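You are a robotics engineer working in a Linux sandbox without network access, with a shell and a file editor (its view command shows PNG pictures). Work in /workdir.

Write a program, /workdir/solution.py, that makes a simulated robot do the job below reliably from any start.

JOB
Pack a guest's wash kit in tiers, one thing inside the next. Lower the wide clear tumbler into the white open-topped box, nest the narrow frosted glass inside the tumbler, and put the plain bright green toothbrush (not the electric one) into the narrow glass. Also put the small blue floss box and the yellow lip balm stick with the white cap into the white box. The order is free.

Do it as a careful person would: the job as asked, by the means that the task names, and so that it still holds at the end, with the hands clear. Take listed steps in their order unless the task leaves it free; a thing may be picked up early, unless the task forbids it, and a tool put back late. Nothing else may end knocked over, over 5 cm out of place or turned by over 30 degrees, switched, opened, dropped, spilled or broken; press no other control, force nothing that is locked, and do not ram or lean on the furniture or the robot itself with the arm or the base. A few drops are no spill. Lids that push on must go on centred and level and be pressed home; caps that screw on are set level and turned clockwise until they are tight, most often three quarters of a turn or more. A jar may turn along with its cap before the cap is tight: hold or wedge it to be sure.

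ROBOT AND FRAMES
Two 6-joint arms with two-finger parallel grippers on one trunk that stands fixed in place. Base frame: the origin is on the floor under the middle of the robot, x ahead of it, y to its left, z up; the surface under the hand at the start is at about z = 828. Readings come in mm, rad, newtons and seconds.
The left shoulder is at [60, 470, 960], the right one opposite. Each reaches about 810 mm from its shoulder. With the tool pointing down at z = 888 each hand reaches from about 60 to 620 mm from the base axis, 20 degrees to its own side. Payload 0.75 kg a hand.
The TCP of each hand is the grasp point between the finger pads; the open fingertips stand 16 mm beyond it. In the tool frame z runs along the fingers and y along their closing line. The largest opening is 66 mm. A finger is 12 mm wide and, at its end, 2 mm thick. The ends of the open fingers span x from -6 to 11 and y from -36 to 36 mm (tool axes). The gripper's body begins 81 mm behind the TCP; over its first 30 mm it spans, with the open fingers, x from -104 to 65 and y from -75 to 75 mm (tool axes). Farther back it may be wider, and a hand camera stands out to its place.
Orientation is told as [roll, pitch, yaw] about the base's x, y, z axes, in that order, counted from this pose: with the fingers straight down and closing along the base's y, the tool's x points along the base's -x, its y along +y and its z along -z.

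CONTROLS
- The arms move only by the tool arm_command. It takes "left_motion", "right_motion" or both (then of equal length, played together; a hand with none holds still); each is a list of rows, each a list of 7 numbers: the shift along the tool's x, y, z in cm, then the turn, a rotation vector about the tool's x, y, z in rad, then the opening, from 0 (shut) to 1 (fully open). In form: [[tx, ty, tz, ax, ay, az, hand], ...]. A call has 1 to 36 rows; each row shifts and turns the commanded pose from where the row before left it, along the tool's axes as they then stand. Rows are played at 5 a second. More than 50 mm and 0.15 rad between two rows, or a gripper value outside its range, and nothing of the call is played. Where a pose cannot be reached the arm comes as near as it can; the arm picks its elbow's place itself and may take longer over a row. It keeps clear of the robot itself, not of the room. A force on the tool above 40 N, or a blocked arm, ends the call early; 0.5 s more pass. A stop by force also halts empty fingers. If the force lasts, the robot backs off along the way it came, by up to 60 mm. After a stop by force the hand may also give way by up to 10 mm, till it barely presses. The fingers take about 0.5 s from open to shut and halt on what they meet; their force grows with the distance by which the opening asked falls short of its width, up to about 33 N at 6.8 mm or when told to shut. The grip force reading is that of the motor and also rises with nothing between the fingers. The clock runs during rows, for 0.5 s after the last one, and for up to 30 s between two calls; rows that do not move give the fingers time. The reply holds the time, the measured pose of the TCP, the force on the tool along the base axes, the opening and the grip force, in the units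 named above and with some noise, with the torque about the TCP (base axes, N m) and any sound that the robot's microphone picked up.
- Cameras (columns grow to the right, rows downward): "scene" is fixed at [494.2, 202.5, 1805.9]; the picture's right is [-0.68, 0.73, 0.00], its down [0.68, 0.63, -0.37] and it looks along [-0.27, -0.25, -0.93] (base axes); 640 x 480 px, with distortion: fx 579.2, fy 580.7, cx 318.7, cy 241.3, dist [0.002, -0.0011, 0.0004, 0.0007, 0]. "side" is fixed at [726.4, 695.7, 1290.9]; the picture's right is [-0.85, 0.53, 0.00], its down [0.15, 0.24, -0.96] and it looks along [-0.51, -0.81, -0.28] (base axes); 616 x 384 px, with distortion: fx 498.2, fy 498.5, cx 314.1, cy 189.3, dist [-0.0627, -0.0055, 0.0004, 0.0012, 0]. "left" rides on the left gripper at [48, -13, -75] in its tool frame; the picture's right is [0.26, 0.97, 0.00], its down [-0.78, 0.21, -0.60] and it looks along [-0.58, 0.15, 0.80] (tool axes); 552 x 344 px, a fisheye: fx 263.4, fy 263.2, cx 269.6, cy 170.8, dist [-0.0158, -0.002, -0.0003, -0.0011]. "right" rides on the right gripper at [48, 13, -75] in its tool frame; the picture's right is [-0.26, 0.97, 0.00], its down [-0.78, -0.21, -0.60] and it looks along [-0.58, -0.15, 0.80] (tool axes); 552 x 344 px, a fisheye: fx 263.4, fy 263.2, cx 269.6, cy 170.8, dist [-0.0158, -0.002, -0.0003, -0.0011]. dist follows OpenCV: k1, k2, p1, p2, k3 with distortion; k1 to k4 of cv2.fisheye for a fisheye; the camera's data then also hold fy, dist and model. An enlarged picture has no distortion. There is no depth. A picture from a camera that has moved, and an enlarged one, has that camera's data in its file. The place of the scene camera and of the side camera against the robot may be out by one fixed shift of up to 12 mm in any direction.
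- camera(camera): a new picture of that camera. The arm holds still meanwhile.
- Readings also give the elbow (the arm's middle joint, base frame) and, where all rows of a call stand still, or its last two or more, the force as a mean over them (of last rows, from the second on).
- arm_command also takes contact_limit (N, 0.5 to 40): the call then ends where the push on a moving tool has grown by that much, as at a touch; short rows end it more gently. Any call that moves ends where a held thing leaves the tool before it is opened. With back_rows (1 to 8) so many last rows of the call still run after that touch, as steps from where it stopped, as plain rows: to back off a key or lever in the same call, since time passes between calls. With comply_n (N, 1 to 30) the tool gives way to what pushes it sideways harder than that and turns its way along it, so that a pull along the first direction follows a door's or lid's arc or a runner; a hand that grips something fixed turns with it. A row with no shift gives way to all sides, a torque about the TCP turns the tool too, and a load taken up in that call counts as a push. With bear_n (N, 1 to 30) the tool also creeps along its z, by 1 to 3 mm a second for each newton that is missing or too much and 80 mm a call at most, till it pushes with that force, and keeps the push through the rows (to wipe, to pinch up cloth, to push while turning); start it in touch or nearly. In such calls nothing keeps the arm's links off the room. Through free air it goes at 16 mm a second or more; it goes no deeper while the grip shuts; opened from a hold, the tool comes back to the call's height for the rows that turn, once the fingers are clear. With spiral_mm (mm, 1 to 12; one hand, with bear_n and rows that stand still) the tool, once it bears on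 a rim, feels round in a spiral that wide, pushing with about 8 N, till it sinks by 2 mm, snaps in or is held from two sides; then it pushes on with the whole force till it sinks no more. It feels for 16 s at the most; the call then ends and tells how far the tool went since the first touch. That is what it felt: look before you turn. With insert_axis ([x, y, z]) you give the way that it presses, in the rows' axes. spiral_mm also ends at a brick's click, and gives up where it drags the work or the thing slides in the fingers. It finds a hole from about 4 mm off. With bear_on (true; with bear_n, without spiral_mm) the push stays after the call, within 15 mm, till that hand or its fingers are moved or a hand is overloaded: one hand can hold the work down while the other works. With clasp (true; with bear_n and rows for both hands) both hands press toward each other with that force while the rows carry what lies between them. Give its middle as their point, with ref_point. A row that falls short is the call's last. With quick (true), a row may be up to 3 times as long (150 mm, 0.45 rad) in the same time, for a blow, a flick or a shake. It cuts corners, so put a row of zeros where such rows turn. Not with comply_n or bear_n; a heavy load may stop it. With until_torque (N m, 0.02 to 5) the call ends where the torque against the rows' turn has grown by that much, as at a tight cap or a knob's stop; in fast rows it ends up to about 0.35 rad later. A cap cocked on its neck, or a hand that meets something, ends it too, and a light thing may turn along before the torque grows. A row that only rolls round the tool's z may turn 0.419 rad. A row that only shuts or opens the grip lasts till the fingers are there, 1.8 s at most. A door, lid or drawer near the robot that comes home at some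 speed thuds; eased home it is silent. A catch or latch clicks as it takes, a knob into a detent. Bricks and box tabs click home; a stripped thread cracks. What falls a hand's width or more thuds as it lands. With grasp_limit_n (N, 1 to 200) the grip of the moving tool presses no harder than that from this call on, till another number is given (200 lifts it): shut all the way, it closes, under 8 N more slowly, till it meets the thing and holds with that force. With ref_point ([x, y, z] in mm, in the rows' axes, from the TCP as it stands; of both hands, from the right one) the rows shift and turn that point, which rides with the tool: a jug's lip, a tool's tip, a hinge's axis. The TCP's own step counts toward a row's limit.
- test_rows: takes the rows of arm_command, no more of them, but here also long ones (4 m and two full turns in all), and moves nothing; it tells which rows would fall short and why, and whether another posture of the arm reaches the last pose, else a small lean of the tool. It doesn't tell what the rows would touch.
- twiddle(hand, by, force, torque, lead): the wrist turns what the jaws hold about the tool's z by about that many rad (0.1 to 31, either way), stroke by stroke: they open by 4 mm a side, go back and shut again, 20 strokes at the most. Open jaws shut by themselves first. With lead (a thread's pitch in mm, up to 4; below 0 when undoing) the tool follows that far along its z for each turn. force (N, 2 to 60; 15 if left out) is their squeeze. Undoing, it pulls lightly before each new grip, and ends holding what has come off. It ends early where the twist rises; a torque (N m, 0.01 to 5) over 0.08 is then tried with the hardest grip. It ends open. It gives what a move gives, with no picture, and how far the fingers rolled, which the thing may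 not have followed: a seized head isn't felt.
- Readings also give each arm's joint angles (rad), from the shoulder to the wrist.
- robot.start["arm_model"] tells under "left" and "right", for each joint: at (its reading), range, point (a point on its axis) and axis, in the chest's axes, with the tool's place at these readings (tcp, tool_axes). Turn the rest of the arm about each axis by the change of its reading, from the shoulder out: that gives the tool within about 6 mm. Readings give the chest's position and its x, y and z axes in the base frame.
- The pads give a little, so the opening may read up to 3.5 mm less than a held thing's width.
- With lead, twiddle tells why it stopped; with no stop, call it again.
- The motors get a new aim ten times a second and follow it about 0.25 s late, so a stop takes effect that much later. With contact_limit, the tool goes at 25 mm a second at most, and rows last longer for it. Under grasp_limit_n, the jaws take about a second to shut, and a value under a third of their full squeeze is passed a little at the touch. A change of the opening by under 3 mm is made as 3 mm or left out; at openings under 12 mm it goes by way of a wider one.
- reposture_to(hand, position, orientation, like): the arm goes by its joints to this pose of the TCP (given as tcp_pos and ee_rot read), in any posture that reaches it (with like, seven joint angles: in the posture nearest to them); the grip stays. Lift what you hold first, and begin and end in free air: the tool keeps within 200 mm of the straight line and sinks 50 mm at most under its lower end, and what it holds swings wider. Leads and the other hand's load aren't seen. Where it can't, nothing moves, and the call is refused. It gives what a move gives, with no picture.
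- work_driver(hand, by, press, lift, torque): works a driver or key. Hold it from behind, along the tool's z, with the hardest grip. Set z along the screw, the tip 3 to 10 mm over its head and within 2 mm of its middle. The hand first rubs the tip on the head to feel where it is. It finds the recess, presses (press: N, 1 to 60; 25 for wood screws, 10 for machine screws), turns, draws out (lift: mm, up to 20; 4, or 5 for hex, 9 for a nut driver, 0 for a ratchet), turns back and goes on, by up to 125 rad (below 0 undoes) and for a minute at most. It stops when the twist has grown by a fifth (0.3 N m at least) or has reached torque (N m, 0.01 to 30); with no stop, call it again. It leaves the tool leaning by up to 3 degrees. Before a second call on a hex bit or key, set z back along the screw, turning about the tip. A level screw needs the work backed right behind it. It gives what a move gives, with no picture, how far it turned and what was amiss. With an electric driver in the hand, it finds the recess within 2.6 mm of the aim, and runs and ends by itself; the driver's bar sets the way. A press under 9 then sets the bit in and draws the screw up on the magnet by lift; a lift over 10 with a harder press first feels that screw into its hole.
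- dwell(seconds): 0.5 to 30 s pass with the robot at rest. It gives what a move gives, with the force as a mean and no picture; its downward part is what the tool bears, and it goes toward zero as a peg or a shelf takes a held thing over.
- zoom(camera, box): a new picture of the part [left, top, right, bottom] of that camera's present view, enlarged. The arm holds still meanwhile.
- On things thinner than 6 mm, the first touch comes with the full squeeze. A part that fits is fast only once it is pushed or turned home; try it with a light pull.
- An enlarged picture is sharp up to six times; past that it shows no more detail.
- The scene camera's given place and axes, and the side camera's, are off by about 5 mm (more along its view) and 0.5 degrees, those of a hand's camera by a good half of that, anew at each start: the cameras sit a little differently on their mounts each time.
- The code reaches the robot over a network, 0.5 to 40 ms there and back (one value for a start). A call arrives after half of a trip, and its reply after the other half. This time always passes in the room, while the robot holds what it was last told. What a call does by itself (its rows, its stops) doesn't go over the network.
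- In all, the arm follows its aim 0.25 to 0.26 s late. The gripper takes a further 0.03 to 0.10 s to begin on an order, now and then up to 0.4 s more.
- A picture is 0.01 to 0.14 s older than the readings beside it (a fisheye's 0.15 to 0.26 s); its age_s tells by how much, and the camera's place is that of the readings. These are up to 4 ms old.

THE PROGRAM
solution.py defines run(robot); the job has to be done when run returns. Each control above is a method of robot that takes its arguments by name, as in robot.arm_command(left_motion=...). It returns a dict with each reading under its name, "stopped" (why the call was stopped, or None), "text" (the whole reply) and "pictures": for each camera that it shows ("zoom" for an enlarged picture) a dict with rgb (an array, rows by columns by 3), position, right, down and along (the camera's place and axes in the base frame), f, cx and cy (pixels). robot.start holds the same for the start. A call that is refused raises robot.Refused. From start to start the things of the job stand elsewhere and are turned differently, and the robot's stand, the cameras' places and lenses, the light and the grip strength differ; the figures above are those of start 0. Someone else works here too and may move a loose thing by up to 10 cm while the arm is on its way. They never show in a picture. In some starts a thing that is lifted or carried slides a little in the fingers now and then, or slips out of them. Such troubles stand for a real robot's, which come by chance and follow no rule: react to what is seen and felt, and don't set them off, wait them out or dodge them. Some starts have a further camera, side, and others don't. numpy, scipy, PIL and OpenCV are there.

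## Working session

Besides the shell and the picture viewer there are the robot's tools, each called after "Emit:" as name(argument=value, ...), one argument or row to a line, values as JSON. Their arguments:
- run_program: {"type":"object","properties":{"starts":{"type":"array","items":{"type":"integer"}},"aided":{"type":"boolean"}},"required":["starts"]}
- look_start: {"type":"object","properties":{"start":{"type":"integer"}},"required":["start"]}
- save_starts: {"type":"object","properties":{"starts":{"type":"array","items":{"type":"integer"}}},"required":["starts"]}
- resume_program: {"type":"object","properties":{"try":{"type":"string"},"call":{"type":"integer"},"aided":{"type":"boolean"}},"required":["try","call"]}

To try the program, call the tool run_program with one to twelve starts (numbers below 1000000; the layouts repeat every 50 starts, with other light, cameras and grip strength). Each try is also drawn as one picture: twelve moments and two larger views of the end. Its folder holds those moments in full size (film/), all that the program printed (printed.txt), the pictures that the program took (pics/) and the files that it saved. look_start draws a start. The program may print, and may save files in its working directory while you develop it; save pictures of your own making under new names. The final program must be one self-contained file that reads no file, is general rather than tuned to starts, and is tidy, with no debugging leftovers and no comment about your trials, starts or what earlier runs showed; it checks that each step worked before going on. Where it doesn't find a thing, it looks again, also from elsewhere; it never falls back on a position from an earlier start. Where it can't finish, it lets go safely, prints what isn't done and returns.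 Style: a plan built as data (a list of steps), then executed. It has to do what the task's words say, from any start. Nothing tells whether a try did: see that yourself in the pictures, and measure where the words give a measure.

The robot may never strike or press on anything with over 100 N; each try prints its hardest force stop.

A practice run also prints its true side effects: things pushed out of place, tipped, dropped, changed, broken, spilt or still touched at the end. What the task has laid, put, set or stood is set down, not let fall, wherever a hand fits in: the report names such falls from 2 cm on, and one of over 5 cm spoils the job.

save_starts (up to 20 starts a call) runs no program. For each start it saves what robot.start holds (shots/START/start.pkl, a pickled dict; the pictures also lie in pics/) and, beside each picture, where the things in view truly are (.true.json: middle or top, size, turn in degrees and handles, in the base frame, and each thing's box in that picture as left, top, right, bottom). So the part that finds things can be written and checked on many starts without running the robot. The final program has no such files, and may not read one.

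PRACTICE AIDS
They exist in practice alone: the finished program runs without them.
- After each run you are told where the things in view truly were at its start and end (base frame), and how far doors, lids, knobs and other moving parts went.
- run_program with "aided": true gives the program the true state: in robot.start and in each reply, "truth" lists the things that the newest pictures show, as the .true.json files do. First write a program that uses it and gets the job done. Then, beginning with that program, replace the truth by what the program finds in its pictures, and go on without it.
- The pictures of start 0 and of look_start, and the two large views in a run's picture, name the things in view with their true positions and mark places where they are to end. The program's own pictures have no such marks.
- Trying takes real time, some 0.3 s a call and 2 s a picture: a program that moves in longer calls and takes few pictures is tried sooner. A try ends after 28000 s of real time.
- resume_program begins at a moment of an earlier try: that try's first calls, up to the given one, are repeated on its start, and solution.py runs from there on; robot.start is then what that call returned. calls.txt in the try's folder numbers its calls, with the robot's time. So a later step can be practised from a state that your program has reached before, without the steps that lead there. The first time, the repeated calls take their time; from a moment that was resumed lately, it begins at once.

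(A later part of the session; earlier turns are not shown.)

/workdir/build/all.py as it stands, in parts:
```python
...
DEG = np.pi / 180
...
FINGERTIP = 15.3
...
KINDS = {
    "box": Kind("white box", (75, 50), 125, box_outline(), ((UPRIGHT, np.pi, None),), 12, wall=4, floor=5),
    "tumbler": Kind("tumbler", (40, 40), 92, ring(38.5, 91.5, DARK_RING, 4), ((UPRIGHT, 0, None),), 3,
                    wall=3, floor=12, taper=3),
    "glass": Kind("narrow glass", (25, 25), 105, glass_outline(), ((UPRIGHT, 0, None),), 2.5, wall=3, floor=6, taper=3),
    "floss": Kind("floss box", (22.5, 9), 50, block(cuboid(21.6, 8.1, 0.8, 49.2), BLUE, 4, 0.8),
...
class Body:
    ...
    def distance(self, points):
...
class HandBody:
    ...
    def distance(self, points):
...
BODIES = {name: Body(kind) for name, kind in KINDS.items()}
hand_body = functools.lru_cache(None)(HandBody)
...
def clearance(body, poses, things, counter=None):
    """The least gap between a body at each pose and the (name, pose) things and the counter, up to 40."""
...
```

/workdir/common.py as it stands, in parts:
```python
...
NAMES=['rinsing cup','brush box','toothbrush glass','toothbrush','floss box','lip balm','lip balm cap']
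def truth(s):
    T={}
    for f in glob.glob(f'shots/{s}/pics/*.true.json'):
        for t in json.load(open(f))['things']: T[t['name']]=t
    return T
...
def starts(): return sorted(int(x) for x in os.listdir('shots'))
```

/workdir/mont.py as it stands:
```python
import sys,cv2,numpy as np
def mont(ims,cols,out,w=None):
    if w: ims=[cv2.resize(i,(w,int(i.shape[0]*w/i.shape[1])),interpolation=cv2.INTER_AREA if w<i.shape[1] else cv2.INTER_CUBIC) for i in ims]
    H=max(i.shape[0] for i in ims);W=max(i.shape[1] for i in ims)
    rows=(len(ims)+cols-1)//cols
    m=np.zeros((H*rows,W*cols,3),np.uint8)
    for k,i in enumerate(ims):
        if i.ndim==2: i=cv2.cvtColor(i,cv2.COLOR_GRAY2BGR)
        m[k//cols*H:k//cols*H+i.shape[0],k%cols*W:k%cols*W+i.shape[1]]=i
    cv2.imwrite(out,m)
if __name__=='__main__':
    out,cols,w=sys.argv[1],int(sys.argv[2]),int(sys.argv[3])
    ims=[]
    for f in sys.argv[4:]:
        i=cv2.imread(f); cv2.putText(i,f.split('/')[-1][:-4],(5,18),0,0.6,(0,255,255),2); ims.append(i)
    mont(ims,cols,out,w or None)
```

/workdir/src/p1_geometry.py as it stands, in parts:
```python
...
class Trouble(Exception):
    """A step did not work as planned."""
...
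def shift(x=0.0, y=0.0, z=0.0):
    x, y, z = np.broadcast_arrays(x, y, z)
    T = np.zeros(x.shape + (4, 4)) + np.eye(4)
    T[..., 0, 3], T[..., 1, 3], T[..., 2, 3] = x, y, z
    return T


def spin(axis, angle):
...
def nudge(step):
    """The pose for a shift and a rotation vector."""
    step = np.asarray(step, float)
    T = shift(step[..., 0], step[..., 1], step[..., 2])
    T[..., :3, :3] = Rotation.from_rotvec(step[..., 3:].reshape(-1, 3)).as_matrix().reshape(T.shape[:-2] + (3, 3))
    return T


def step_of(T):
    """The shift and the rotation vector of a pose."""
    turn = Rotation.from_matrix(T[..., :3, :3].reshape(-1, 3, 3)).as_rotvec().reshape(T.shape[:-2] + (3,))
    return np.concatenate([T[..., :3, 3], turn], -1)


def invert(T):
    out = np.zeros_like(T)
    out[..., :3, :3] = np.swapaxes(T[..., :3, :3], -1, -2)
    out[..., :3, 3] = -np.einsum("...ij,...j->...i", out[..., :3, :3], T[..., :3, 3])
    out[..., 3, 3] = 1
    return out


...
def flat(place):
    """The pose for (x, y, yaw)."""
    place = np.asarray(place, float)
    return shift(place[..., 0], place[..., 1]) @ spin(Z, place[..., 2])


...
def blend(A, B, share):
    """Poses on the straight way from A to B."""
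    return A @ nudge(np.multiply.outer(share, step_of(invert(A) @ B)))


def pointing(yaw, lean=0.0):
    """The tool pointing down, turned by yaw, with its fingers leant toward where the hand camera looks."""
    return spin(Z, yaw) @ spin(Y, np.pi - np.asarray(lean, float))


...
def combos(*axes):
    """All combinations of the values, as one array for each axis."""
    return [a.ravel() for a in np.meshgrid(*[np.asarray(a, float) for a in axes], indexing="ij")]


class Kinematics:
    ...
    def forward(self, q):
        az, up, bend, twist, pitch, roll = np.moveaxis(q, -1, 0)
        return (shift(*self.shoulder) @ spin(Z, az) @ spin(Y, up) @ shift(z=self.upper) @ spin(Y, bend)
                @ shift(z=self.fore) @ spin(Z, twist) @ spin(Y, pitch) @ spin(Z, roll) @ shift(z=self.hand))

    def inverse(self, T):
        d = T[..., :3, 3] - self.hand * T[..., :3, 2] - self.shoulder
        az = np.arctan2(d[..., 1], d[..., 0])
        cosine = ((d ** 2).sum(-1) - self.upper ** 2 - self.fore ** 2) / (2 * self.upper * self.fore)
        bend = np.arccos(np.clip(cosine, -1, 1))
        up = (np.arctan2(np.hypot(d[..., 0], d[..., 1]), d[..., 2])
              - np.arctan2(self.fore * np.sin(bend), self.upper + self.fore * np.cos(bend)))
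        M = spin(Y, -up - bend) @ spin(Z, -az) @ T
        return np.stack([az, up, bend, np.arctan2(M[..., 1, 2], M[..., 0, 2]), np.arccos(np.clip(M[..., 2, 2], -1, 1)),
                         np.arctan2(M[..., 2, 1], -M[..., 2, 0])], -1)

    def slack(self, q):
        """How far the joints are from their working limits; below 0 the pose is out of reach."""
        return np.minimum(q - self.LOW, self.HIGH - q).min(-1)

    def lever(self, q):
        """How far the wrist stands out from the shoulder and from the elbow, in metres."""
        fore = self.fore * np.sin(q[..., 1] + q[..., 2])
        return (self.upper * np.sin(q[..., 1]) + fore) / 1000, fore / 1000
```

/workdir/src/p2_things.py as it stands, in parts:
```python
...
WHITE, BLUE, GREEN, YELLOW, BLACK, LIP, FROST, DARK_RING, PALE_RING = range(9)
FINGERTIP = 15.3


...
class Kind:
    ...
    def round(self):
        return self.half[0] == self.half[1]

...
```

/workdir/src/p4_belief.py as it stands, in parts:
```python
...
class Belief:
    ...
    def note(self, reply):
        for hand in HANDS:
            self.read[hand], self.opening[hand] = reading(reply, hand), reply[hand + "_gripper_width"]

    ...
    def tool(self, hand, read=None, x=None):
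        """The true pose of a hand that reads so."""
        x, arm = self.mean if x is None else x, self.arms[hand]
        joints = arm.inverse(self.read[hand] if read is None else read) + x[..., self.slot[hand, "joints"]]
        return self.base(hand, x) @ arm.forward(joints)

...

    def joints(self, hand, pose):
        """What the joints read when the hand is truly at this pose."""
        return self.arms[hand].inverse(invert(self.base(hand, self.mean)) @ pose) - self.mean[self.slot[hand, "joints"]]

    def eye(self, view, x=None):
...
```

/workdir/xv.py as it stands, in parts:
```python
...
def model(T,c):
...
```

```bash
cd /workdir; cat dev.py common.py xlib.py t4.py t7.py; ls runs
```

```text
import glob,pickle,time,sys,os,json
_src=''.join(open(f).read() for f in sorted(glob.glob('/workdir/src/p*.py')))
exec(compile(_src,'/workdir/build/all.py','exec'))
os.makedirs('/workdir/build',exist_ok=True); open('/workdir/build/all.py','w').write(_src)
from mont import mont
np.set_printoptions(linewidth=200,suppress=True,precision=2)
TN={'box':'brush box','tumbler':'rinsing cup','glass':'toothbrush glass','floss':'floss box','balm':'lip balm','brush':'toothbrush'}
def true_pose(T,n):
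    t=T[TN[n]]; c=t['centre']
    if n=='brush': return shift(c[0],c[1]+4.5,828)@spin(Z,np.pi)@KINDS[n].rests[0][0]
    return shift(c[0],c[1],828)@spin(Z,t['yaw']*DEG)
def sketch(b,v,names,k=2,fingers=False):
    im=cv2.resize(np.ascontiguousarray(v.lens['rgb'][...,::-1]),None,fx=k,fy=k,interpolation=cv2.INTER_CUBIC)
    for n,T in zip(names,b.relative(v,names,b.mean)):
        t=v.trace(finger_outline(b.opening[v.camera]) if n=='fingers' else KINDS[n].outline,T[None],b.walls(v,n)); o,f=v.edges(t,2)
        for p,c,ff,oo in zip(t.pixel,t.clear,f,o):
            if abs(p).max()<5000: cv2.circle(im,tuple(int(a) for a in np.round((p+.5)*k-.5)),1,(0,255,255) if ff and abs(oo)<1.2 else (0,0,255) if c else (255,128,0),-1)
    return im
def fmt(S): return ' '.join(f"{n[:3]}:{s.clear:.1f}/{s.support:.2f}{'' if s.seen else '!' if s.absent else '?'}" for n,s in S.items())
import json,glob,pickle,sys,os
import numpy as np
NAMES=['rinsing cup','brush box','toothbrush glass','toothbrush','floss box','lip balm','lip balm cap']
def truth(s):
    T={}
    for f in glob.glob(f'shots/{s}/pics/*.true.json'):
        for t in json.load(open(f))['things']: T[t['name']]=t
    return T
def start(s): return pickle.load(open(f'shots/{s}/start.pkl','rb'))
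def starts(): return sorted(int(x) for x in os.listdir('shots'))
import numpy as np, pickle, cv2
from scipy.spatial.transform import Rotation as Rot
R0=np.diag([-1.,1,-1])
SH={'left':np.array([60,470,960.]),'right':np.array([60,-470,960.])}
def pose(r,h): return np.array(r[h+'_tcp_pos']), Rot.from_euler('xyz',r[h+'_ee_rot']).as_matrix()@R0
def ori(yaw,tilt=0,roll=0):
    return Rot.from_euler('ZYX',[yaw,-tilt,roll],degrees=True).as_matrix()@R0
def rows(p,R,p1,R1,g,step=30,ang=0.12):
    rv=Rot.from_matrix(R.T@R1).as_rotvec()
    n=int(max(1,np.ceil(np.linalg.norm(p1-p)/step),np.ceil(np.linalg.norm(rv)/ang)))
    out=[];Rc=R.copy()
    for i in range(n):
        out.append([*(Rc.T@(p1-p)/n/10),*(rv/n),g]); Rc=Rc@Rot.from_rotvec(rv/n).as_matrix()
    return [[float(x) for x in r] for r in out]
class X:
    def __init__(s,robot):
        s.robot=robot; s.r=robot.start; s.log=[('start',robot.start)]
        s.cmd={h:pose(s.r,h) for h in SH}; s.g={h:s.r[h+'_gripper_width']/66 for h in SH}
        s.T={t['name']:t for t in s.r.get('truth',[])}
    def note(s,tag,r):
        s.r=r if 'left_tcp_pos' in r else s.r; s.log.append((tag,r))
        for t in r.get('truth',[]): s.T[t['name']]=t
    def go(s,h,p1=None,R1=None,g=None,step=30,still=0,quiet=False,**kw):
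        p,R=s.cmd[h]
        p1=p if p1 is None else np.array(p1,float); R1=R if R1 is None else R1
        if g is not None: s.g[h]=g
        rr=rows(p,R,p1,R1,min(1,s.g[h]),step)+[[0,0,0,0,0,0,min(1,s.g[h])]]*still
        for k in range(0,len(rr),36):
            r=s.robot.arm_command(**{h+'_motion':rr[k:k+36]},**kw); s.note('go',r)
            if r['stopped']: break
        s.cmd[h]=pose(r,h) if r['stopped'] else (p1,R1)
        if not quiet:
            pm,Rm=pose(r,h)
            print(len(s.log)-1,h,'cmd',p1.round(0),'err',(pm-p1).round(1),np.degrees(Rot.from_matrix(Rm@R1.T).as_rotvec()).round(1),'w',r[h+'_gripper_width'],r[h+'_finger_force'],'F',r[h+'_contact_force'],'t',r['clock'],r['stopped'],'reach',round(np.linalg.norm(p1-200*R1[:,2]-SH[h])))
        return r
    def cam(s,c):
        r=s.robot.camera(camera=c); s.note('cam',r); return r
    def zoom(s,c,P,half):
        cam=s.robot.start['pictures'][c] if c in s.robot.start['pictures'] else s.cam(c)['pictures'][c]
        q=np.array(P,float)-cam['position']
        z=q@cam['along'];u=cam['cx']+cam['f']*(q@cam['right'])/z;v=cam['cy']+cam['f']*(q@cam['down'])/z
        w=cam['f']*half/z
        H,W=cam['rgb'].shape[:2]
        b=[int(max(0,u-w)),int(max(0,v-w*.75)),int(min(W,u+w)),int(min(H,v+w*.75))]
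        if b[2]-b[0]<10 or b[3]-b[1]<10: return None
        r=s.robot.zoom(camera=c,box=b); s.note('zoom',r); return r
    def show(s,*names):
        for n in names:
            t=s.T[n]; print('     ',n,t['centre'],'yaw',t['yaw'],'tilt',t['tilt'],t['foot_top_z'])
    def save(s): pickle.dump(s.log,open('log.pkl','wb'))
from dev import *
stats={}
for s in map(int,sys.argv[1:]):
    L=pickle.load(open(f'runs/007_start{s}/log.pkl','rb')); T={t['name']:t for t in L[0][1]['truth']}
    b=Belief(L[0][1]); ims=[]; verbose=len(sys.argv)<4
    for h in HANDS:
        v=b.take(h,L[0][1]['pictures'][h]); S=b.fit(v,['fingers']); 
        if verbose: print(h,fmt(S),b.mean[b.slot[h,'mount']])
    Z_=[r for k,r in L if k=='zoom']; line=''
    def resid(v,names):
        for n,Tt in zip(names,b.relative(v,names,b.mean)):
            t=v.trace(KINDS[n].outline,Tt[None],b.walls(v,n)); o,f=v.edges(t,2)
            for c in set(t.cue):
                for tag,m in (('top',t.point[:,2]>KINDS[n].height-4),('mid',(t.point[:,2]<=KINDS[n].height-4)&(t.point[:,2]>3)),('foot',t.point[:,2]<=3)):
                    stats.setdefault((n,c,tag,v.camera=='scene'),[]).extend((o*t.grain)[f&(t.cue==c)&m])
    for n,r in zip(['box','tumbler','glass','brush','floss','balm'],Z_):
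        v=b.take('scene',r['pictures']['zoom']); c=(true_pose(T,n)@KINDS[n].middle)[:2,3]; t0=time.time()
        F=scan(v,b.eye(v),KINDS[n],c-30,c+30,828,b.walls(v,n)); b.put(n,F[0][1],spread((30,30,0),(0,0,0 if KINDS[n].round and n!='brush' else 15)))
        S=b.fit(v,[n],False); line+=f' {F[0][0]:.2f} '+fmt(S); ims.append(sketch(b,v,[n],1)); resid(v,[n])
    print(s,line); k=0
    for tag,r in L:
        if tag=='go': b.note(r)
        if tag=='cam' and 'scene' not in r['pictures']:
            h=list(r['pictures'])[0]; v=b.take(h,r['pictures'][h]); t0=time.time(); before=[(invert(b.eye(v))@b.pose(n))[:3,3] for n in KINDS]
            S=b.fit(v,list(KINDS)); d=np.median([np.linalg.norm((invert(b.eye(v))@b.pose(n))[:3,3]-p) for n,p in zip(KINDS,before)])
            if verbose or sum(x.seen for x in S.values())<2 or any(x.absent for x in S.values()): print('  ',k,h[0],fmt(S),f'{time.time()-t0:.1f}s jump {d:.1f}')
            ims.append(sketch(b,v,list(KINDS))); k+=1; resid(v,[n for n in S if S[n].seen])
    A=np.array([(b.pose(n)@KINDS[n].middle)[:2,3] for n in KINDS]); B=np.array([(true_pose(T,n)@KINDS[n].middle)[:2,3] for n in KINDS])
    a=(A-A.mean(0))@[1,1j]; c=(B-B.mean(0))@[1,1j]; g=(c*a.conj()).sum()/(abs(a)**2).sum()
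    print('   err',abs(a*g/abs(g)-c).round(1),'scale %.4f'%abs(g),'shift',(A-B).mean(0),'joints',[np.round(b.mean[b.slot[h,'joints']]/DEG,1) for h in HANDS])
    mont(ims[:6],3,'v/a.png',640); mont(ims[6:],3,'v/b.png',660)
for k in sorted(stats):
    if len(stats[k])>30 and not verbose: print(k[0],k[1],k[2],'scene' if k[3] else 'hand',len(stats[k]),np.round(np.median(stats[k]),2),end='; ')
from dev import *
rng=np.random.default_rng(0)
base=[('box',shift(z=0)),('tumbler',shift(28.5,0,5))]
def ev(n,p,others,depth,lift):
    k=KINDS[n]; T=shift(p[:,0],p[:,1],5+lift)@spin(Z,p[:,2]*DEG); T=T@shift(z=k.height)@spin(X,p[:,4]*DEG)@spin(Y,p[:,5]*DEG)@shift(z=-k.height)
    H=T@shift(z=k.height-depth+FINGERTIP)@shift(z=-8)@pointing(0,p[:,3]*DEG)@shift(z=-8) if False else T@shift(z=k.height-depth)@pointing(0,p[:,3]*DEG)@shift(-3,0,-FINGERTIP)
    a=clearance(hand_body(24),H,others); b=clearance(BODIES[n],shift(z=10)@T,others)
    return np.minimum(a,b+1),a,b
for lean in (0,10,20):
  for tilt in (0,8):
    for depth,lift in ((12,0),(12,10)):
      best=None
      for trial in range(5):
        mu=np.array([-40,rng.uniform(-20,0),rng.uniform(0,360),lean,0,0, -40,rng.uniform(10,30),rng.uniform(0,360),0,0,0]); sd=np.array([8,10,40,0,tilt,tilt,8,10,40,lean,tilt,tilt],float)
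        for it in range(9):
            P=mu+sd*rng.standard_normal((300,12)); P[:,[4,5,10,11]]=np.clip(P[:,[4,5,10,11]],-tilt,tilt); P[:,9]=np.clip(P[:,9],-lean,lean)
            f=ev('floss',P[:,:6],base,depth,lift)[0]; fl=shift(mu[0],mu[1],5)@spin(Z,mu[2]*DEG)
            b=ev('balm',P[:,6:],base,depth,lift)[0]
            rel=invert(flat(P[:,:3]*[1,1,DEG]))@shift(P[:,6],P[:,7],0); g=BODIES['floss'].distance(rel[:,:3,3]+[0,0,20])-9
            sc=np.minimum.reduce([f,b,g+1]); e=np.argsort(-sc)[:20]; mu=P[e].mean(0); sd=P[e].std(0)*1.2
        if best is None or sc[e[0]]>best[0]: best=(sc[e[0]],P[e[0]],f[e[0]],b[e[0]],g[e[0]])
      print(lean,tilt,depth,lift,'%.1f'%best[0],best[1].round(0),np.round(best[2:],1),flush=True)
003_start0
004_start6
005_start3
005_start9
006_start0
007_start0
007_start1
007_start10
007_start11
007_start2
007_start3
007_start4
007_start5
007_start6
007_start7
007_start8
007_start9
```

View /workdir/start0/pics/000_scene.png

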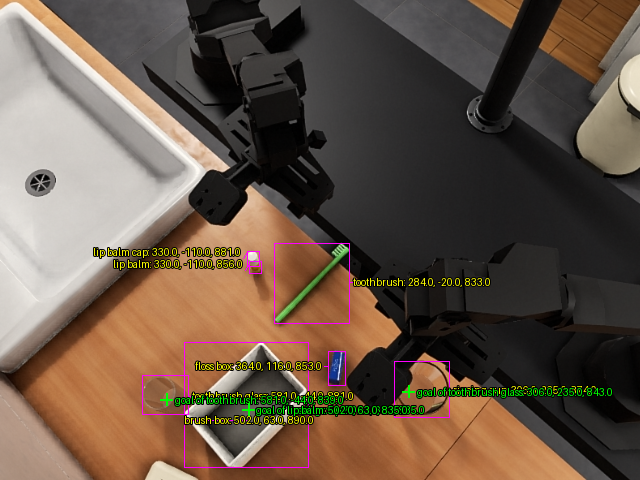

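View /workdir/start0/pics/000_side.png

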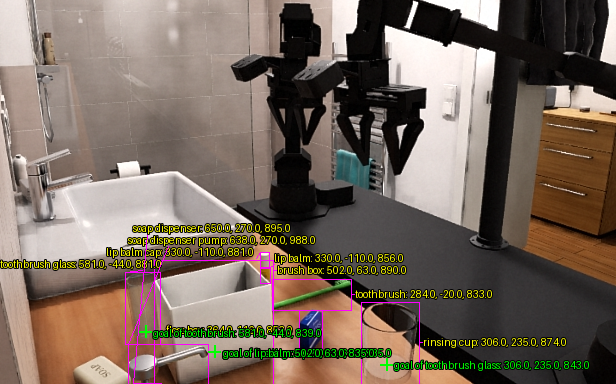

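```bash
cd /workdir; cat e3.py; cat e4.py; python3 - <<'E'
from common import *
for s in starts():
    T=truth(s)
    def f(n):
        return '%4d %4d'%tuple(T[n]['centre'][:2]) if n in T else '   ?    ?'
    print(s,'|'.join(f(n) for n in NAMES[:6]), int(T['brush box']['yaw']) if 'brush box' in T else '', int(T['floss box']['yaw']) if 'floss box' in T else '')
E
```

```text
def run(robot):
    x=X(robot); rng=np.random.default_rng(2); rec=[]
    x.go('right',[300,-480,1140],ori(0),quiet=True)
    def go(p,R,**k):
        r=x.go('left',p,R,quiet=True,**k); rec.append((np.array(p,float),R,r['left_joint angles'],pose(r,'left'),r['left_contact_force'],r['clock'],r['stopped']))
    for c,R in (([400,200,1040],ori(-30,5)),([500,100,1040],ori(-20,30)),([300,300,1020],ori(40,0))):
        c=np.array(c,float); go(c,R)
        for ax in range(3):
            for o in [5,10,15,20,25,25,25,20,15,10,5,0,-5,-10,-15,-20,-20,-15,-10,-5,0]:
                go(c+np.eye(3)[ax]*o,R)
        for ax in range(3):
            for o in [1,2,3,4,3,2,1,0,-1,-2,-1,0]:
                go(c,R@Rot.from_rotvec(np.eye(3)[ax]*np.radians(o)).as_matrix())
    pickle.dump(rec,open('rec.pkl','wb'))
    x.log=x.log[:1]
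    cam=robot.start['pictures']['side']
    for P,yaw,g in (([420,200,1060],55,1),([420,200,1060],55,0),([420,200,1060],-35,0),([420,200,1060],-125,0),([420,200,1060],10,1)):
        P=np.array(P,float); d=P-cam['position']; el=np.degrees(np.arctan2(-d[2]-40,np.hypot(d[0],d[1]))); az=np.degrees(np.arctan2(-d[1],-d[0]))
        ax=np.array([-np.sin(np.radians(az)),np.cos(np.radians(az)),0])
        R=Rot.from_rotvec(-ax*np.radians(el)).as_matrix()@ori(yaw-55+az)
        x.go('left',P+[0,0,30],R,g,quiet=True); x.go('left',P,R,g,still=4); x.zoom('side',P+[0,0,60],150); x.cam('left')
    x.cam('scene')
    x.save()
def run(robot):
    x=X(robot); rng=np.random.default_rng(int(abs(robot.start['pictures']['scene']['position'][0])*10))
    park={'left':[300,480,1140],'right':[300,-480,1140]}
    x.go('right',park['right'],ori(0),quiet=True,step=45); x.go('left',park['left'],ori(0),quiet=True,step=45,still=1)
    x.cam('scene')
    for n,hf in [('brush box',170),('rinsing cup',110),('toothbrush glass',100),('toothbrush',150),('floss box',90),('lip balm',90)]:
        if n in x.T: x.zoom('scene',np.array(x.T[n]['centre'])+rng.normal(0,6,3),hf)
    for h,sg,names in (('left',1,['rinsing cup','floss box']),('right',-1,['toothbrush glass','lip balm','toothbrush'])):
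        for p,R in (([300,250*sg,1130],ori(-45*sg,0)),([440,200*sg,1100],ori(-80*sg,5,-15*sg)),([300,40*sg,1100],ori(5*sg,-5,-10*sg))):
            x.go(h,p,R,step=45,still=2,quiet=True); x.cam(h)
        for n in names:
            if n not in x.T: continue
            c=np.array(x.T[n]['centre']); d=c-SH[h]; az=np.degrees(np.arctan2(d[1],d[0])); dist=np.hypot(d[0],d[1])
            tilt=np.clip((dist-520)/4,0,45); R=ori(az,tilt); p=np.r_[c[:2],1030]-np.r_[d[:2]/dist,0]*(30+tilt)
            x.go(h,p,R,step=45,still=2,quiet=True); x.cam(h)
        x.go(h,x.cmd[h][0]+[0,0,60],quiet=True)
        x.go(h,park[h],ori(0),quiet=True,step=45)
    x.save()
0  306  235| 502   63| 581  -44| 284  -20| 364  116| 330 -110 -3 -149
1  491  191| 444   19| 541 -140| 334  -70| 324  104| 380 -160 -171 10
2  484  103| 472  -55| 547 -195| 334 -170| 294   94| 380 -260 49 154
3  367  171| 508   31| 462 -151| 334  -70| 370   87| 380 -160 160 3
4  330   58| 517  -13| 417 -289| 284 -120| 286  -27| 330 -210 -130 142
5  336  -18| 553    3| 573 -166| 334 -120| 380  163| 380 -210 -166 -132
6  445  155| 613  -21| 500 -253| 384 -120| 367  129| 430 -210 78 -78
7  511  195| 621   44| 660 -146| 384  -20| 399   42| 430 -110 -168 -21
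8  390  -21| 596  -60| 486  -89| 334 -120| 329  131| 380 -210 -94 9
9  396  232| 540   64| 486 -181| 334  -70| 286  144| 380 -160 162 98
10  372   43| 569  -44| 439 -171| 334  -70| 342  146| 380 -160 -155 -91
11  539  180| 587   48| 515 -216| 384  -20| 468  260| 430 -110 -2 -19
12  356  -31| 513  -63| 561 -216| 284 -120| 285   56| 330 -210 -60 33
13  362  247| 567 -128| 678 -170| 384  -70| 452   86| 430 -160 97 -33
14  400  255| 355   82| 590  -97| 284  -20| 251  316| 330 -110 -21 170
15  304   92| 561   38| 434 -218| 334  -70| 314  238| 380 -160 4 -39
16  490  180| 537  -50| 474 -239| 334 -120| 288   20| 380 -210 157 173
17  412  152| 494  -11| 414 -204| 284  -20| 318   72| 330 -110 177 -35
18  357  233| 598   45| 533 -160| 334  -70| 335   89| 380 -160 80 13
19  425   75| 576  -20| 483 -341| 334 -120| 326   49| 380 -210 2 164
20  438  263| 569  -72| 546 -199| 334  -20| 313  155| 380 -110 -143 -45
21  358  230| 378   23| 504 -189| 334  -70| 410  121| 380 -160 18 -3
22  502  175| 476   25| 415 -209| 334  -70| 317   31| 380 -160 168 -48
23  413  254| 501   10| 579 -151| 284  -20| 306  275| 330 -110 -161 -170
24  564  181| 580    4| 573 -204| 384  -70| 409  263| 430 -160 -56 88
25  416  203| 545  -73| 452 -224| 284  -70| 278   30| 330 -160 -67 86
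26  379  242| 521  -25| 502 -228| 334  -70| 374   69| 380 -160 70 -79
27  405  181| 563   -4| 570 -152| 334 -120| 298  196| 380 -210 124 85
28  407  195| 571   58| 593 -146| 334  -70| 413   91| 380 -160 13 -134
29  404   38| 589  -18| 430 -123| 334  -70| 325  150| 380 -160 -74 -105
30  278  223| 479  -41| 491 -261| 284  -70| 290   83| 330 -160 -51 -65
31  388  143| 611 -132| 534 -276| 384  -70| 448   60| 430 -160 38 -172
32  447  153| 441  -24| 474 -345| 334 -120| 343  110| 380 -210 4 164
33  474  104| 532  -73| 504 -316| 334 -120| 371  188| 380 -210 -67 1
34  286   23| 450   -6| 496 -201| 284 -120| 281  182| 330 -210 -141 123
35  317   70| 606  -17| 574 -219| 334 -120| 297  -72| 380 -210 90 13
36  355   26| 509   43| 590 -189| 334  -70| 336  245| 380 -160 -163 -14
37  503  146| 456   11| 531  -93| 384  -70| 390  120| 430 -160 4 -152
38  388  148| 578   41| 572  -86| 334  -20| 338  271| 380 -110 -98 -83
39  400  248| 533  -59| 615 -204| 334  -70| 409  151| 380 -160 157 -172
```

```bash
cd /workdir; cat > t7.py <<'E'
from dev import *
rng=np.random.default_rng(0)
base=[('box',shift(z=0)),('tumbler',shift(28.5,0,5))]
def poses(n,p,depth,lift):
    k=KINDS[n]; T=shift(p[:,0],p[:,1],5+lift)@spin(Z,p[:,2]*DEG)@spin(X,p[:,4]*DEG)
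    H=T@shift(p[:,5],0,k.height-depth)@pointing(0,p[:,3]*DEG)@shift(-3,0,-FINGERTIP)
    return T,H
def ev(n,p,others,depth,lift):
    T,H=poses(n,p,depth,lift)
    a=clearance(hand_body(24),H,others); b=np.minimum(clearance(BODIES[n],shift(z=12)@T,others),clearance(BODIES[n],shift(z=75)@T,others))
    return np.minimum(a,b+1),a,b
t0=time.time()
for lean,tilt,depth,lift in ((0,0,12,0),(10,0,12,0),(20,0,12,0),(0,8,12,0),(10,8,12,0),(20,8,12,0),(10,0,12,10),(10,8,12,10)):
      best=None
      lo=np.array([-62,-37,-400,-lean,-tilt,-12,-62,-37,-400,-lean,-tilt,0]); hi=np.array([-15,37,800,lean,tilt,12,-15,37,800,lean,tilt,0])
      for trial in range(6):
        mu=np.array([-40,rng.uniform(-20,0),rng.uniform(0,360) if trial%2 else 180*(trial//2),0,0,0, -40,rng.uniform(10,30),rng.uniform(0,360),0,0,0]); sd=np.array([8,10,30,lean,tilt,6,8,10,40,lean,tilt,0],float)
        for it in range(10):
            P=np.clip(mu+sd*rng.standard_normal((250,12)),lo,hi)
            f=ev('floss',P[:,:6],base,depth,lift)[0]
            b=ev('balm',P[:,6:],base,depth,lift)[0]
            rel=invert(flat(P[:,:3]*[1,1,DEG]))@shift(P[:,6],P[:,7],0); g=BODIES['floss'].distance(rel[:,:3,3]+[0,0,20])-9
            sc=np.minimum.reduce([f,b,g+1]); e=np.argsort(-sc)[:20]; mu=P[e].mean(0); sd=P[e].std(0)*1.25
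        if best is None or sc[e[0]]>best[0]: best=(sc[e[0]],P[e[0]],f[e[0]],b[e[0]],g[e[0]])
      print(lean,tilt,depth,lift,'%.1f'%best[0],best[1].round(0),np.round(best[2:],1),int(time.time()-t0),flush=True)
E
python3 t7.py
```

```text
0 0 12 0 -1.0 [-35.  -3.  -1.   0.   0.   0. -28.  37.  -0.   0.   0.   0.] [ 0.4 -1.  22.2] 3
10 0 12 0 -1.1 [-44.   6.  -6. -10.   0.  -1. -48.  37. 181.  10.   0.   0.] [-0.6 -1.1 12.3] 8
20 0 12 0 -1.2 [-36.   1. 361.  12.   0.   9. -38.  37. 178.   2.   0.   0.] [ 1.5 -1.2 18.2] 12
0 8 12 0 -2.5 [-32.  -4. 199.   0.  -8.  -1. -62.  10. 277.   0.   6.   0.] [-2.4 -2.5  5.4] 16
10 8 12 0 -2.3 [-41.  -2. 362.   1.  -1.  11. -31.  31. 352.  -2.  -6.   0.] [-0.2 -2.3 14.9] 20
20 8 12 0 -2.8 [-35.  -5.  79.  -5.  -8.   7. -45.  33. 355. -15.  -7.   0.] [-2.5 -2.8  5.7] 24
10 0 12 10 -0.5 [-42.  -6. 362.  -7.   0.  -4. -18.  11.  78.  10.   0.   0.] [ 1.5 -0.5 -1.4] 28
10 8 12 10 1.4 [-45. -14.  -7.  -2.  -6.   7. -40.  16.  15.   4.   8.   0.] [ 1.4  2.9 12.4] 32
```

```bash
cd /workdir; cat > t8.py <<'E'
from dev import *
def run(n,base,depth,lift,leans,tilts,opening,us,ws,yaws,xo=(0,)):
    k=KINDS[n]; print(n,'depth',depth,'lift',lift,'leans',leans,'tilts',tilts,'open',opening)
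    for w in ws:
        line=f'w={w:3d} '
        for u in us:
            yaw,lean,tilt,x=combos(np.array(yaws)*DEG,np.array(leans)*DEG,np.array(tilts)*DEG,xo)
            T=shift(u,w,5+lift)@spin(Z,yaw)@spin(X,tilt); H=T@shift(x,0,k.height-depth)@pointing(0,lean)@shift(-3,0,-FINGERTIP)
            a=clearance(hand_body(opening),H,base); i=a.argmax()
            line+=f'{a[i]:5.1f}({yaw[i]/DEG:3.0f},{lean[i]/DEG:3.0f},{tilt[i]/DEG:2.0f}) '
        print(line)
both=[('box',shift(z=0)),('tumbler',shift(28.5,0,5))]; alone=both[:1]
us=(-58,-50,-42,-34,-26); Y_=range(0,360,15)
run('balm',both,12,0,(-20,-10,0,10,20),(0,),24,us,(0,8,16,24,32),Y_)
run('balm',both,10,10,(-30,-20,-10,0,10,20,30),(0,),24,us,(0,8,16,24,32),Y_)
run('floss',both,12,0,(-10,0,10),(0,),24,(-46,-42,-38),(0,4,8,12),Y_,(-10,0,10))
run('floss',both,10,10,(-10,0,10),(-8,0,8),24,(-46,-42,-38),(0,8,16,24),Y_,(-10,0,10))
run('balm',alone,12,0,(-30,-20,-10,0,10,20,30),(0,),24,us,(0,8,16,24,32),Y_)
E
python3 t8.py
```

```text
balm depth 12 lift 0 leans (-20, -10, 0, 10, 20) tilts (0,) open 24
w=  0   7.5(180, 20, 0)   7.8(  0,-10, 0)   7.8(180, 10, 0)   7.0(  0,  0, 0)   6.6(  0, 10, 0) 
w=  8   1.7(345,-20, 0)   0.5(  0,-20, 0)   0.5(  0,-10, 0)   0.5(  0,  0, 0)   0.5(  0, 10, 0) 
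w= 16  -2.6( 60, 20, 0)  -1.4(330,-20, 0)  -3.0(315,-10, 0)  -4.5(330,-10, 0)  -4.1(270,-20, 0) 
w= 24  -2.6( 60, 20, 0)  -3.5(315,-20, 0)  -5.4(120, 20, 0)  -4.5(270,  0, 0)  -5.1(300,-20, 0) 
w= 32  -2.6( 60, 20, 0)  -3.3(  0,-20, 0)  -3.1( 45,-20, 0)  -3.3(  0,-10, 0)  -3.3(  0,  0, 0) 
balm depth 10 lift 10 leans (-30, -20, -10, 0, 10, 20, 30) tilts (0,) open 24
w=  0   7.8(  0,-20, 0)   7.8(  0,-20, 0)   8.5(  0,  0, 0)   9.1(  0,  0, 0)   7.8(  0, 10, 0) 
w=  8   4.1(345,-20, 0)   4.1(345,-20, 0)   3.5(165, 20, 0)   1.8(  0,  0, 0)   1.8(180,  0, 0) 
w= 16  -1.3(165, 30, 0)  -0.1(330,-20, 0)   0.6(135, 20, 0)  -1.2(150, 20, 0)  -2.8(135, 10, 0) 
w= 24  -2.6( 60, 20, 0)  -2.8(300,-30, 0)  -0.8(315,-20, 0)   0.3(270,  0, 0)  -3.3(135, 20, 0) 
w= 32  -2.6( 60, 20, 0)  -2.4(300,-30, 0)  -3.3(  0,-20, 0)  -0.7( 90, 10, 0)  -3.3(  0,-10, 0) 
floss depth 12 lift 0 leans (-10, 0, 10) tilts (0,) open 24
w=  0   5.0(180,  0, 0)   5.0(  0,  0, 0)   3.2(  0,  0, 0) 
w=  4   4.1(180,  0, 0)   4.1(  0,  0, 0)   3.2(  0,  0, 0) 
w=  8   0.5(  0,-10, 0)   0.5(  0,-10, 0)   0.5(  0,-10, 0) 
w= 12  -2.2(345,-10, 0)  -2.3(165, 10, 0)  -3.0(165,  0, 0) 
floss depth 10 lift 10 leans (-10, 0, 10) tilts (-8, 0, 8) open 24
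w=  0   7.4(  0,  0, 0)   7.8(180,  0, 0)   7.8(  0,-10, 0) 
w=  8   0.6(  0,-10, 8)   0.6(  0,-10, 8)   0.6(  0,-10, 8) 
w= 16   5.9(180, 10,-8)   5.9(180,  0,-8)   6.5(  0,  0, 8) 
w= 24  -2.0(345,  0,-8)  -2.0(345,  0,-8)  -2.0(345,  0,-8) 
balm depth 12 lift 0 leans (-30, -20, -10, 0, 10, 20, 30) tilts (0,) open 24
w=  0   7.5(180, 20, 0)   7.8(  0,-20, 0)   7.8(  0,-20, 0)   7.8(  0,-20, 0)   7.8(  0,-20, 0) 
w=  8   3.1(165, 30, 0)   3.1(165, 30, 0)   1.5(345,-20, 0)   1.7(345,-20, 0)   6.9( 90,  0, 0) 
w= 16  -2.6( 60, 20, 0)  -1.3(330,-20, 0)  -1.3(330,-20, 0)   0.7(285,-20, 0)   6.9( 90, 10, 0) 
w= 24  -2.6( 60, 20, 0)  -3.0( 30,-30, 0)  -1.6(300,-30, 0)   2.9(300,-20, 0)   8.3(285,-20, 0) 
w= 32  -2.6( 60, 20, 0)  -2.8(135,-30, 0)   0.1(300,-30, 0)   0.7(285,-20, 0)   6.9(270,-20, 0) 
```

```bash
cd /workdir; python3 - <<'E'
import re
s=open('src/p1_geometry.py').read()
s=s.replace('''    def inverse(self, T):
        d =''','''    def inverse(self, T, least_bend=0.0):
        d =''').replace("bend = np.arccos(np.clip(cosine, -1, 1))","bend = np.arccos(np.clip(cosine, -1, np.cos(least_bend)))")
open('src/p1_geometry.py','w').write(s)
s=open('src/p4_belief.py').read()
s=s.replace('''    def joints(self, hand, pose):
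        """What the joints read when the hand is truly at this pose."""
        return self.arms[hand].inverse(invert(self.base(hand, self.mean)) @ pose) - self.mean[self.slot[hand, "joints"]]
''','''    def joints(self, hand, pose, least_bend=0.0):
        """What the joints read when the hand is truly at this pose."""
        return (self.arms[hand].inverse(invert(self.base(hand, self.mean)) @ pose, least_bend)
                - self.mean[self.slot[hand, "joints"]])
''')
open('src/p4_belief.py','w').write(s)
E
cat > src/p7_arm.py <<'E'


# ---------------------------------------------------------------- moving

def extent(steps):
    """The size of shifts and turns, with a turn counted as the way of a point 300 mm out."""
    return np.maximum(np.linalg.norm(steps[..., :3], axis=-1), 300 * np.linalg.norm(steps[..., 3:], axis=-1))


class Arm:
    """Moves one hand to true poses, and makes up for the sag and the friction of its joints."""

    def __init__(self, robot, belief, hand):
        self.robot, self.belief, self.hand, self.model = robot, belief, hand, belief.arms[hand]
        self.command, self.opening = belief.read[hand], WIDEST
        self.sense = np.zeros(6)                    # the way that each joint last moved
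        self.lag = np.tile([0.0, 1.0], (6, 1))      # each joint's offset, and its friction as a share of the usual
        self.doubt = np.tile(np.diag([0.008, 0.2]) ** 2, (6, 1, 1))

    @property
    def pose(self):
        return self.belief.tool(self.hand)

    @property
    def joints(self):
        return self.model.inverse(self.belief.read[self.hand])

    @property
    def width(self):
        return self.belief.opening[self.hand]

    def usual(self, q):
        """The usual sag and friction of the joints in this posture."""
        reach, fore = self.model.lever(q)
        return (np.array([0, -10 + 42 * reach, 3, 0, 0, 0]) / 1000, np.array([3.5, 5 + 38 * reach, 13, 3, 7, 4]) / 1000)

    def learn(self, drift):
        sag, friction = self.usual(self.joints)
        slopes = np.stack([np.ones(6), -self.sense * friction], 1)
        self.doubt[:, 0, 0] += drift ** 2
        spread_ = np.einsum("jab,jb->ja", self.doubt, slopes)
        gain = spread_ / ((spread_ * slopes).sum(1, keepdims=True) + 0.002 ** 2)
        surprise = self.joints - self.model.inverse(self.command) - sag - (self.lag * slopes).sum(1)
        self.lag += gain * surprise[:, None]
        self.doubt -= gain[:, :, None] * spread_[:, None, :]

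    def play(self, poses, **options):
        """Command these poses, one a row."""
        before = np.concatenate([self.command[None], poses[:-1]])
        steps = np.vstack([np.tile(step / count, (count, 1)) for step in step_of(invert(before) @ poses)
                           for count in [int(extent(step) / 42) + 1]])
        rows = [[*(step[:3] / 10).tolist(), *step[3:].tolist(), self.opening / WIDEST] for step in steps]
        reply = self.robot.arm_command(**{self.hand + "_motion": rows}, **options)
        self.belief.note(reply)
        self.command = functools.reduce(np.matmul, nudge(steps), self.command)
        if reply["stopped"]:
            self.command, self.sense = self.belief.read[self.hand], np.zeros(6)
            self.doubt[:, 0, 0] += 0.01 ** 2
            raise Trouble(f"the {self.hand} arm stopped: {reply['stopped']}")

    def follow(self, path, pace, touching=False):
        """Go through these joint readings, at most `pace` mm a row."""
        path = np.vstack([self.joints, path])
        poses = self.model.forward(path)
        length = np.cumsum(np.append(0, extent(step_of(invert(poses[:-1]) @ poses[1:])) + 1e-6))
        count = int(length[-1] / pace * np.pi / 2) + 2
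        calls = count // 30 + 1
        ease = 0.5 - 0.5 * np.cos(np.linspace(0, np.pi, count // calls + 1))
        for call in range(calls):
            way = np.stack([np.interp((call + ease) / calls * length[-1], length, joint) for joint in path.T], 1)
            aims = []
            for before, q in zip(way, way[1:]):
                self.sense = np.clip(self.sense + (q - before) / 0.002, -1, 1)
                sag, friction = self.usual(q)
                aims.append(q - sag - self.lag[:, 0] + 0.9 * self.sense * friction * self.lag[:, 1])
            self.play(self.model.forward(np.array(aims + aims[-1:] * 2)))
            if not touching:
                self.learn(0.002 + 0.01 * np.abs(way[-1] - way[0]).max())

    def glide(self, pose, pace=14.0, touching=False):
        """Go straight to a pose."""
        path = self.belief.joints(self.hand, blend(self.pose, pose, np.linspace(0, 1, 9)[1:]))
        if self.model.slack(path).min() < -0.2:
            raise Trouble(f"the {self.hand} hand cannot reach its aim")
        self.follow(path, pace, touching)

    def settle(self, pose, beyond=0.0, pace=14.0):
        """Go straight to a pose, and correct until a point this far below the TCP is where it should be."""
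        point = invert(pose) @ shift(z=-beyond) @ pose
        for _ in range(4):
            self.glide(pose, pace)
            miss = step_of(invert(pose @ point) @ self.pose @ point)
            if np.linalg.norm(miss[:3]) < 1.6 and np.linalg.norm(miss[3:]) < 1.2 * DEG:
                break

    def set_fingers(self, opening, **options):
        self.opening = opening
        self.play(self.command[None], **options)
        self.play(np.stack([self.command] * 2))
E
python3 - <<'E'
s=open('/workdir/src/p2_things.py').read()
s=s.replace("FINGERTIP = 15.3\n","FINGERTIP, WIDEST = 15.3, 66.0\n")
open('/workdir/src/p2_things.py','w').write(s)
E
cat > src/p6_plan.py <<'E'


# ---------------------------------------------------------------- grips and ways

def pinch(x, y, z, yaw, lean, past=5.0):
    """The hand with the middle of its pads at a point, and its fingertips `past` that point."""
    return shift(x, y, z) @ pointing(yaw, lean * DEG) @ shift(-3.5, 0, past - FINGERTIP)
E
cat > build.py <<'E'
import glob,sys
src=''.join(open(f).read() for f in sorted(glob.glob('/workdir/src/p*.py')))
open('/workdir/solution.py','w').write(src+''.join('\n\n'+open(f).read() for f in sys.argv[1:]))
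E
cat runs/007_start0/calls.txt | head -8; ls runs/007_start0; python3 - <<'E'
import pickle
L=pickle.load(open('/workdir/runs/007_start0/log.pkl','rb'))
print(L[1][1]['text']); print(L[0][1]['truth'][:3]); print([ (t['name'],t['centre'],t.get('size'),t['foot_top_z']) for t in L[0][1]['truth']])
E
```

```text
1 2.6 s arm_command
2 4.7 s arm_command
3 4.7 s camera
4 4.8 s zoom
5 4.8 s zoom
6 4.8 s zoom
7 4.8 s zoom
8 4.8 s zoom
calls.txt
film
film.png
log.pkl
pics
printed.txt
solution.py
clock: 2.6
left_tcp_pos: [300.9, 187.1, 1139.8]
left_ee_rot: [0.009, 0.007, -0.002]
left_contact_force: [2.6, -2.3, 3.2]
left_wrist_torque: [0.02, 0.07, 0.0]
left_gripper_width: 65.9
left_finger_force: 0.0
left_joint angles: [0.866, 0.091, 0.0, 1.189, 0.002, 1.873, 0.862]
left_elbow: [116.1, 404.0, 1253.0]
right_tcp_pos: [302.6, -483.3, 1136.3]
right_ee_rot: [0.017, 0.012, 0.0]
right_contact_force: [9.0, -0.5, 4.2]
right_wrist_torque: [-0.07, -0.31, -0.08]
right_gripper_width: 65.9
right_finger_force: 0.0
right_joint angles: [-0.068, -0.344, 0.0, 1.669, 0.017, 1.831, -0.065]
right_elbow: [14.9, -467.0, 1261.9]
right joints allow a turn about the tool's z of: [3.142, -2.967]
chest position: [0.2, -0.1, 960.2]
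chest axes: [[1.0, 0.0, 0.0], [0.0, 1.0, 0.0], [0.0, 0.0, 1.0]]
[{'name': 'rinsing cup', 'centre': [306.0, 235.0, 874.0], 'size': [80.0, 78.0, 92.0], 'yaw': -5.0, 'tilt': 0, 'foot_top_z': [828.0, 920.0]}, {'name': 'brush box', 'centre': [502.0, 63.0, 890.0], 'size': [150.0, 100.0, 125.0], 'yaw': -3.0, 'tilt': 0, 'foot_top_z': [828.0, 953.0]}, {'name': 'toothbrush glass', 'centre': [581.0, -44.0, 881.0], 'size': [50.0, 50.0, 105.0], 'yaw': 89.0, 'tilt': 0, 'foot_top_z': [828.0, 933.0]}]Traceback (most recent call last):
  File "<stdin>", line 3, in <module>
KeyError: 'foot_top_z'
```

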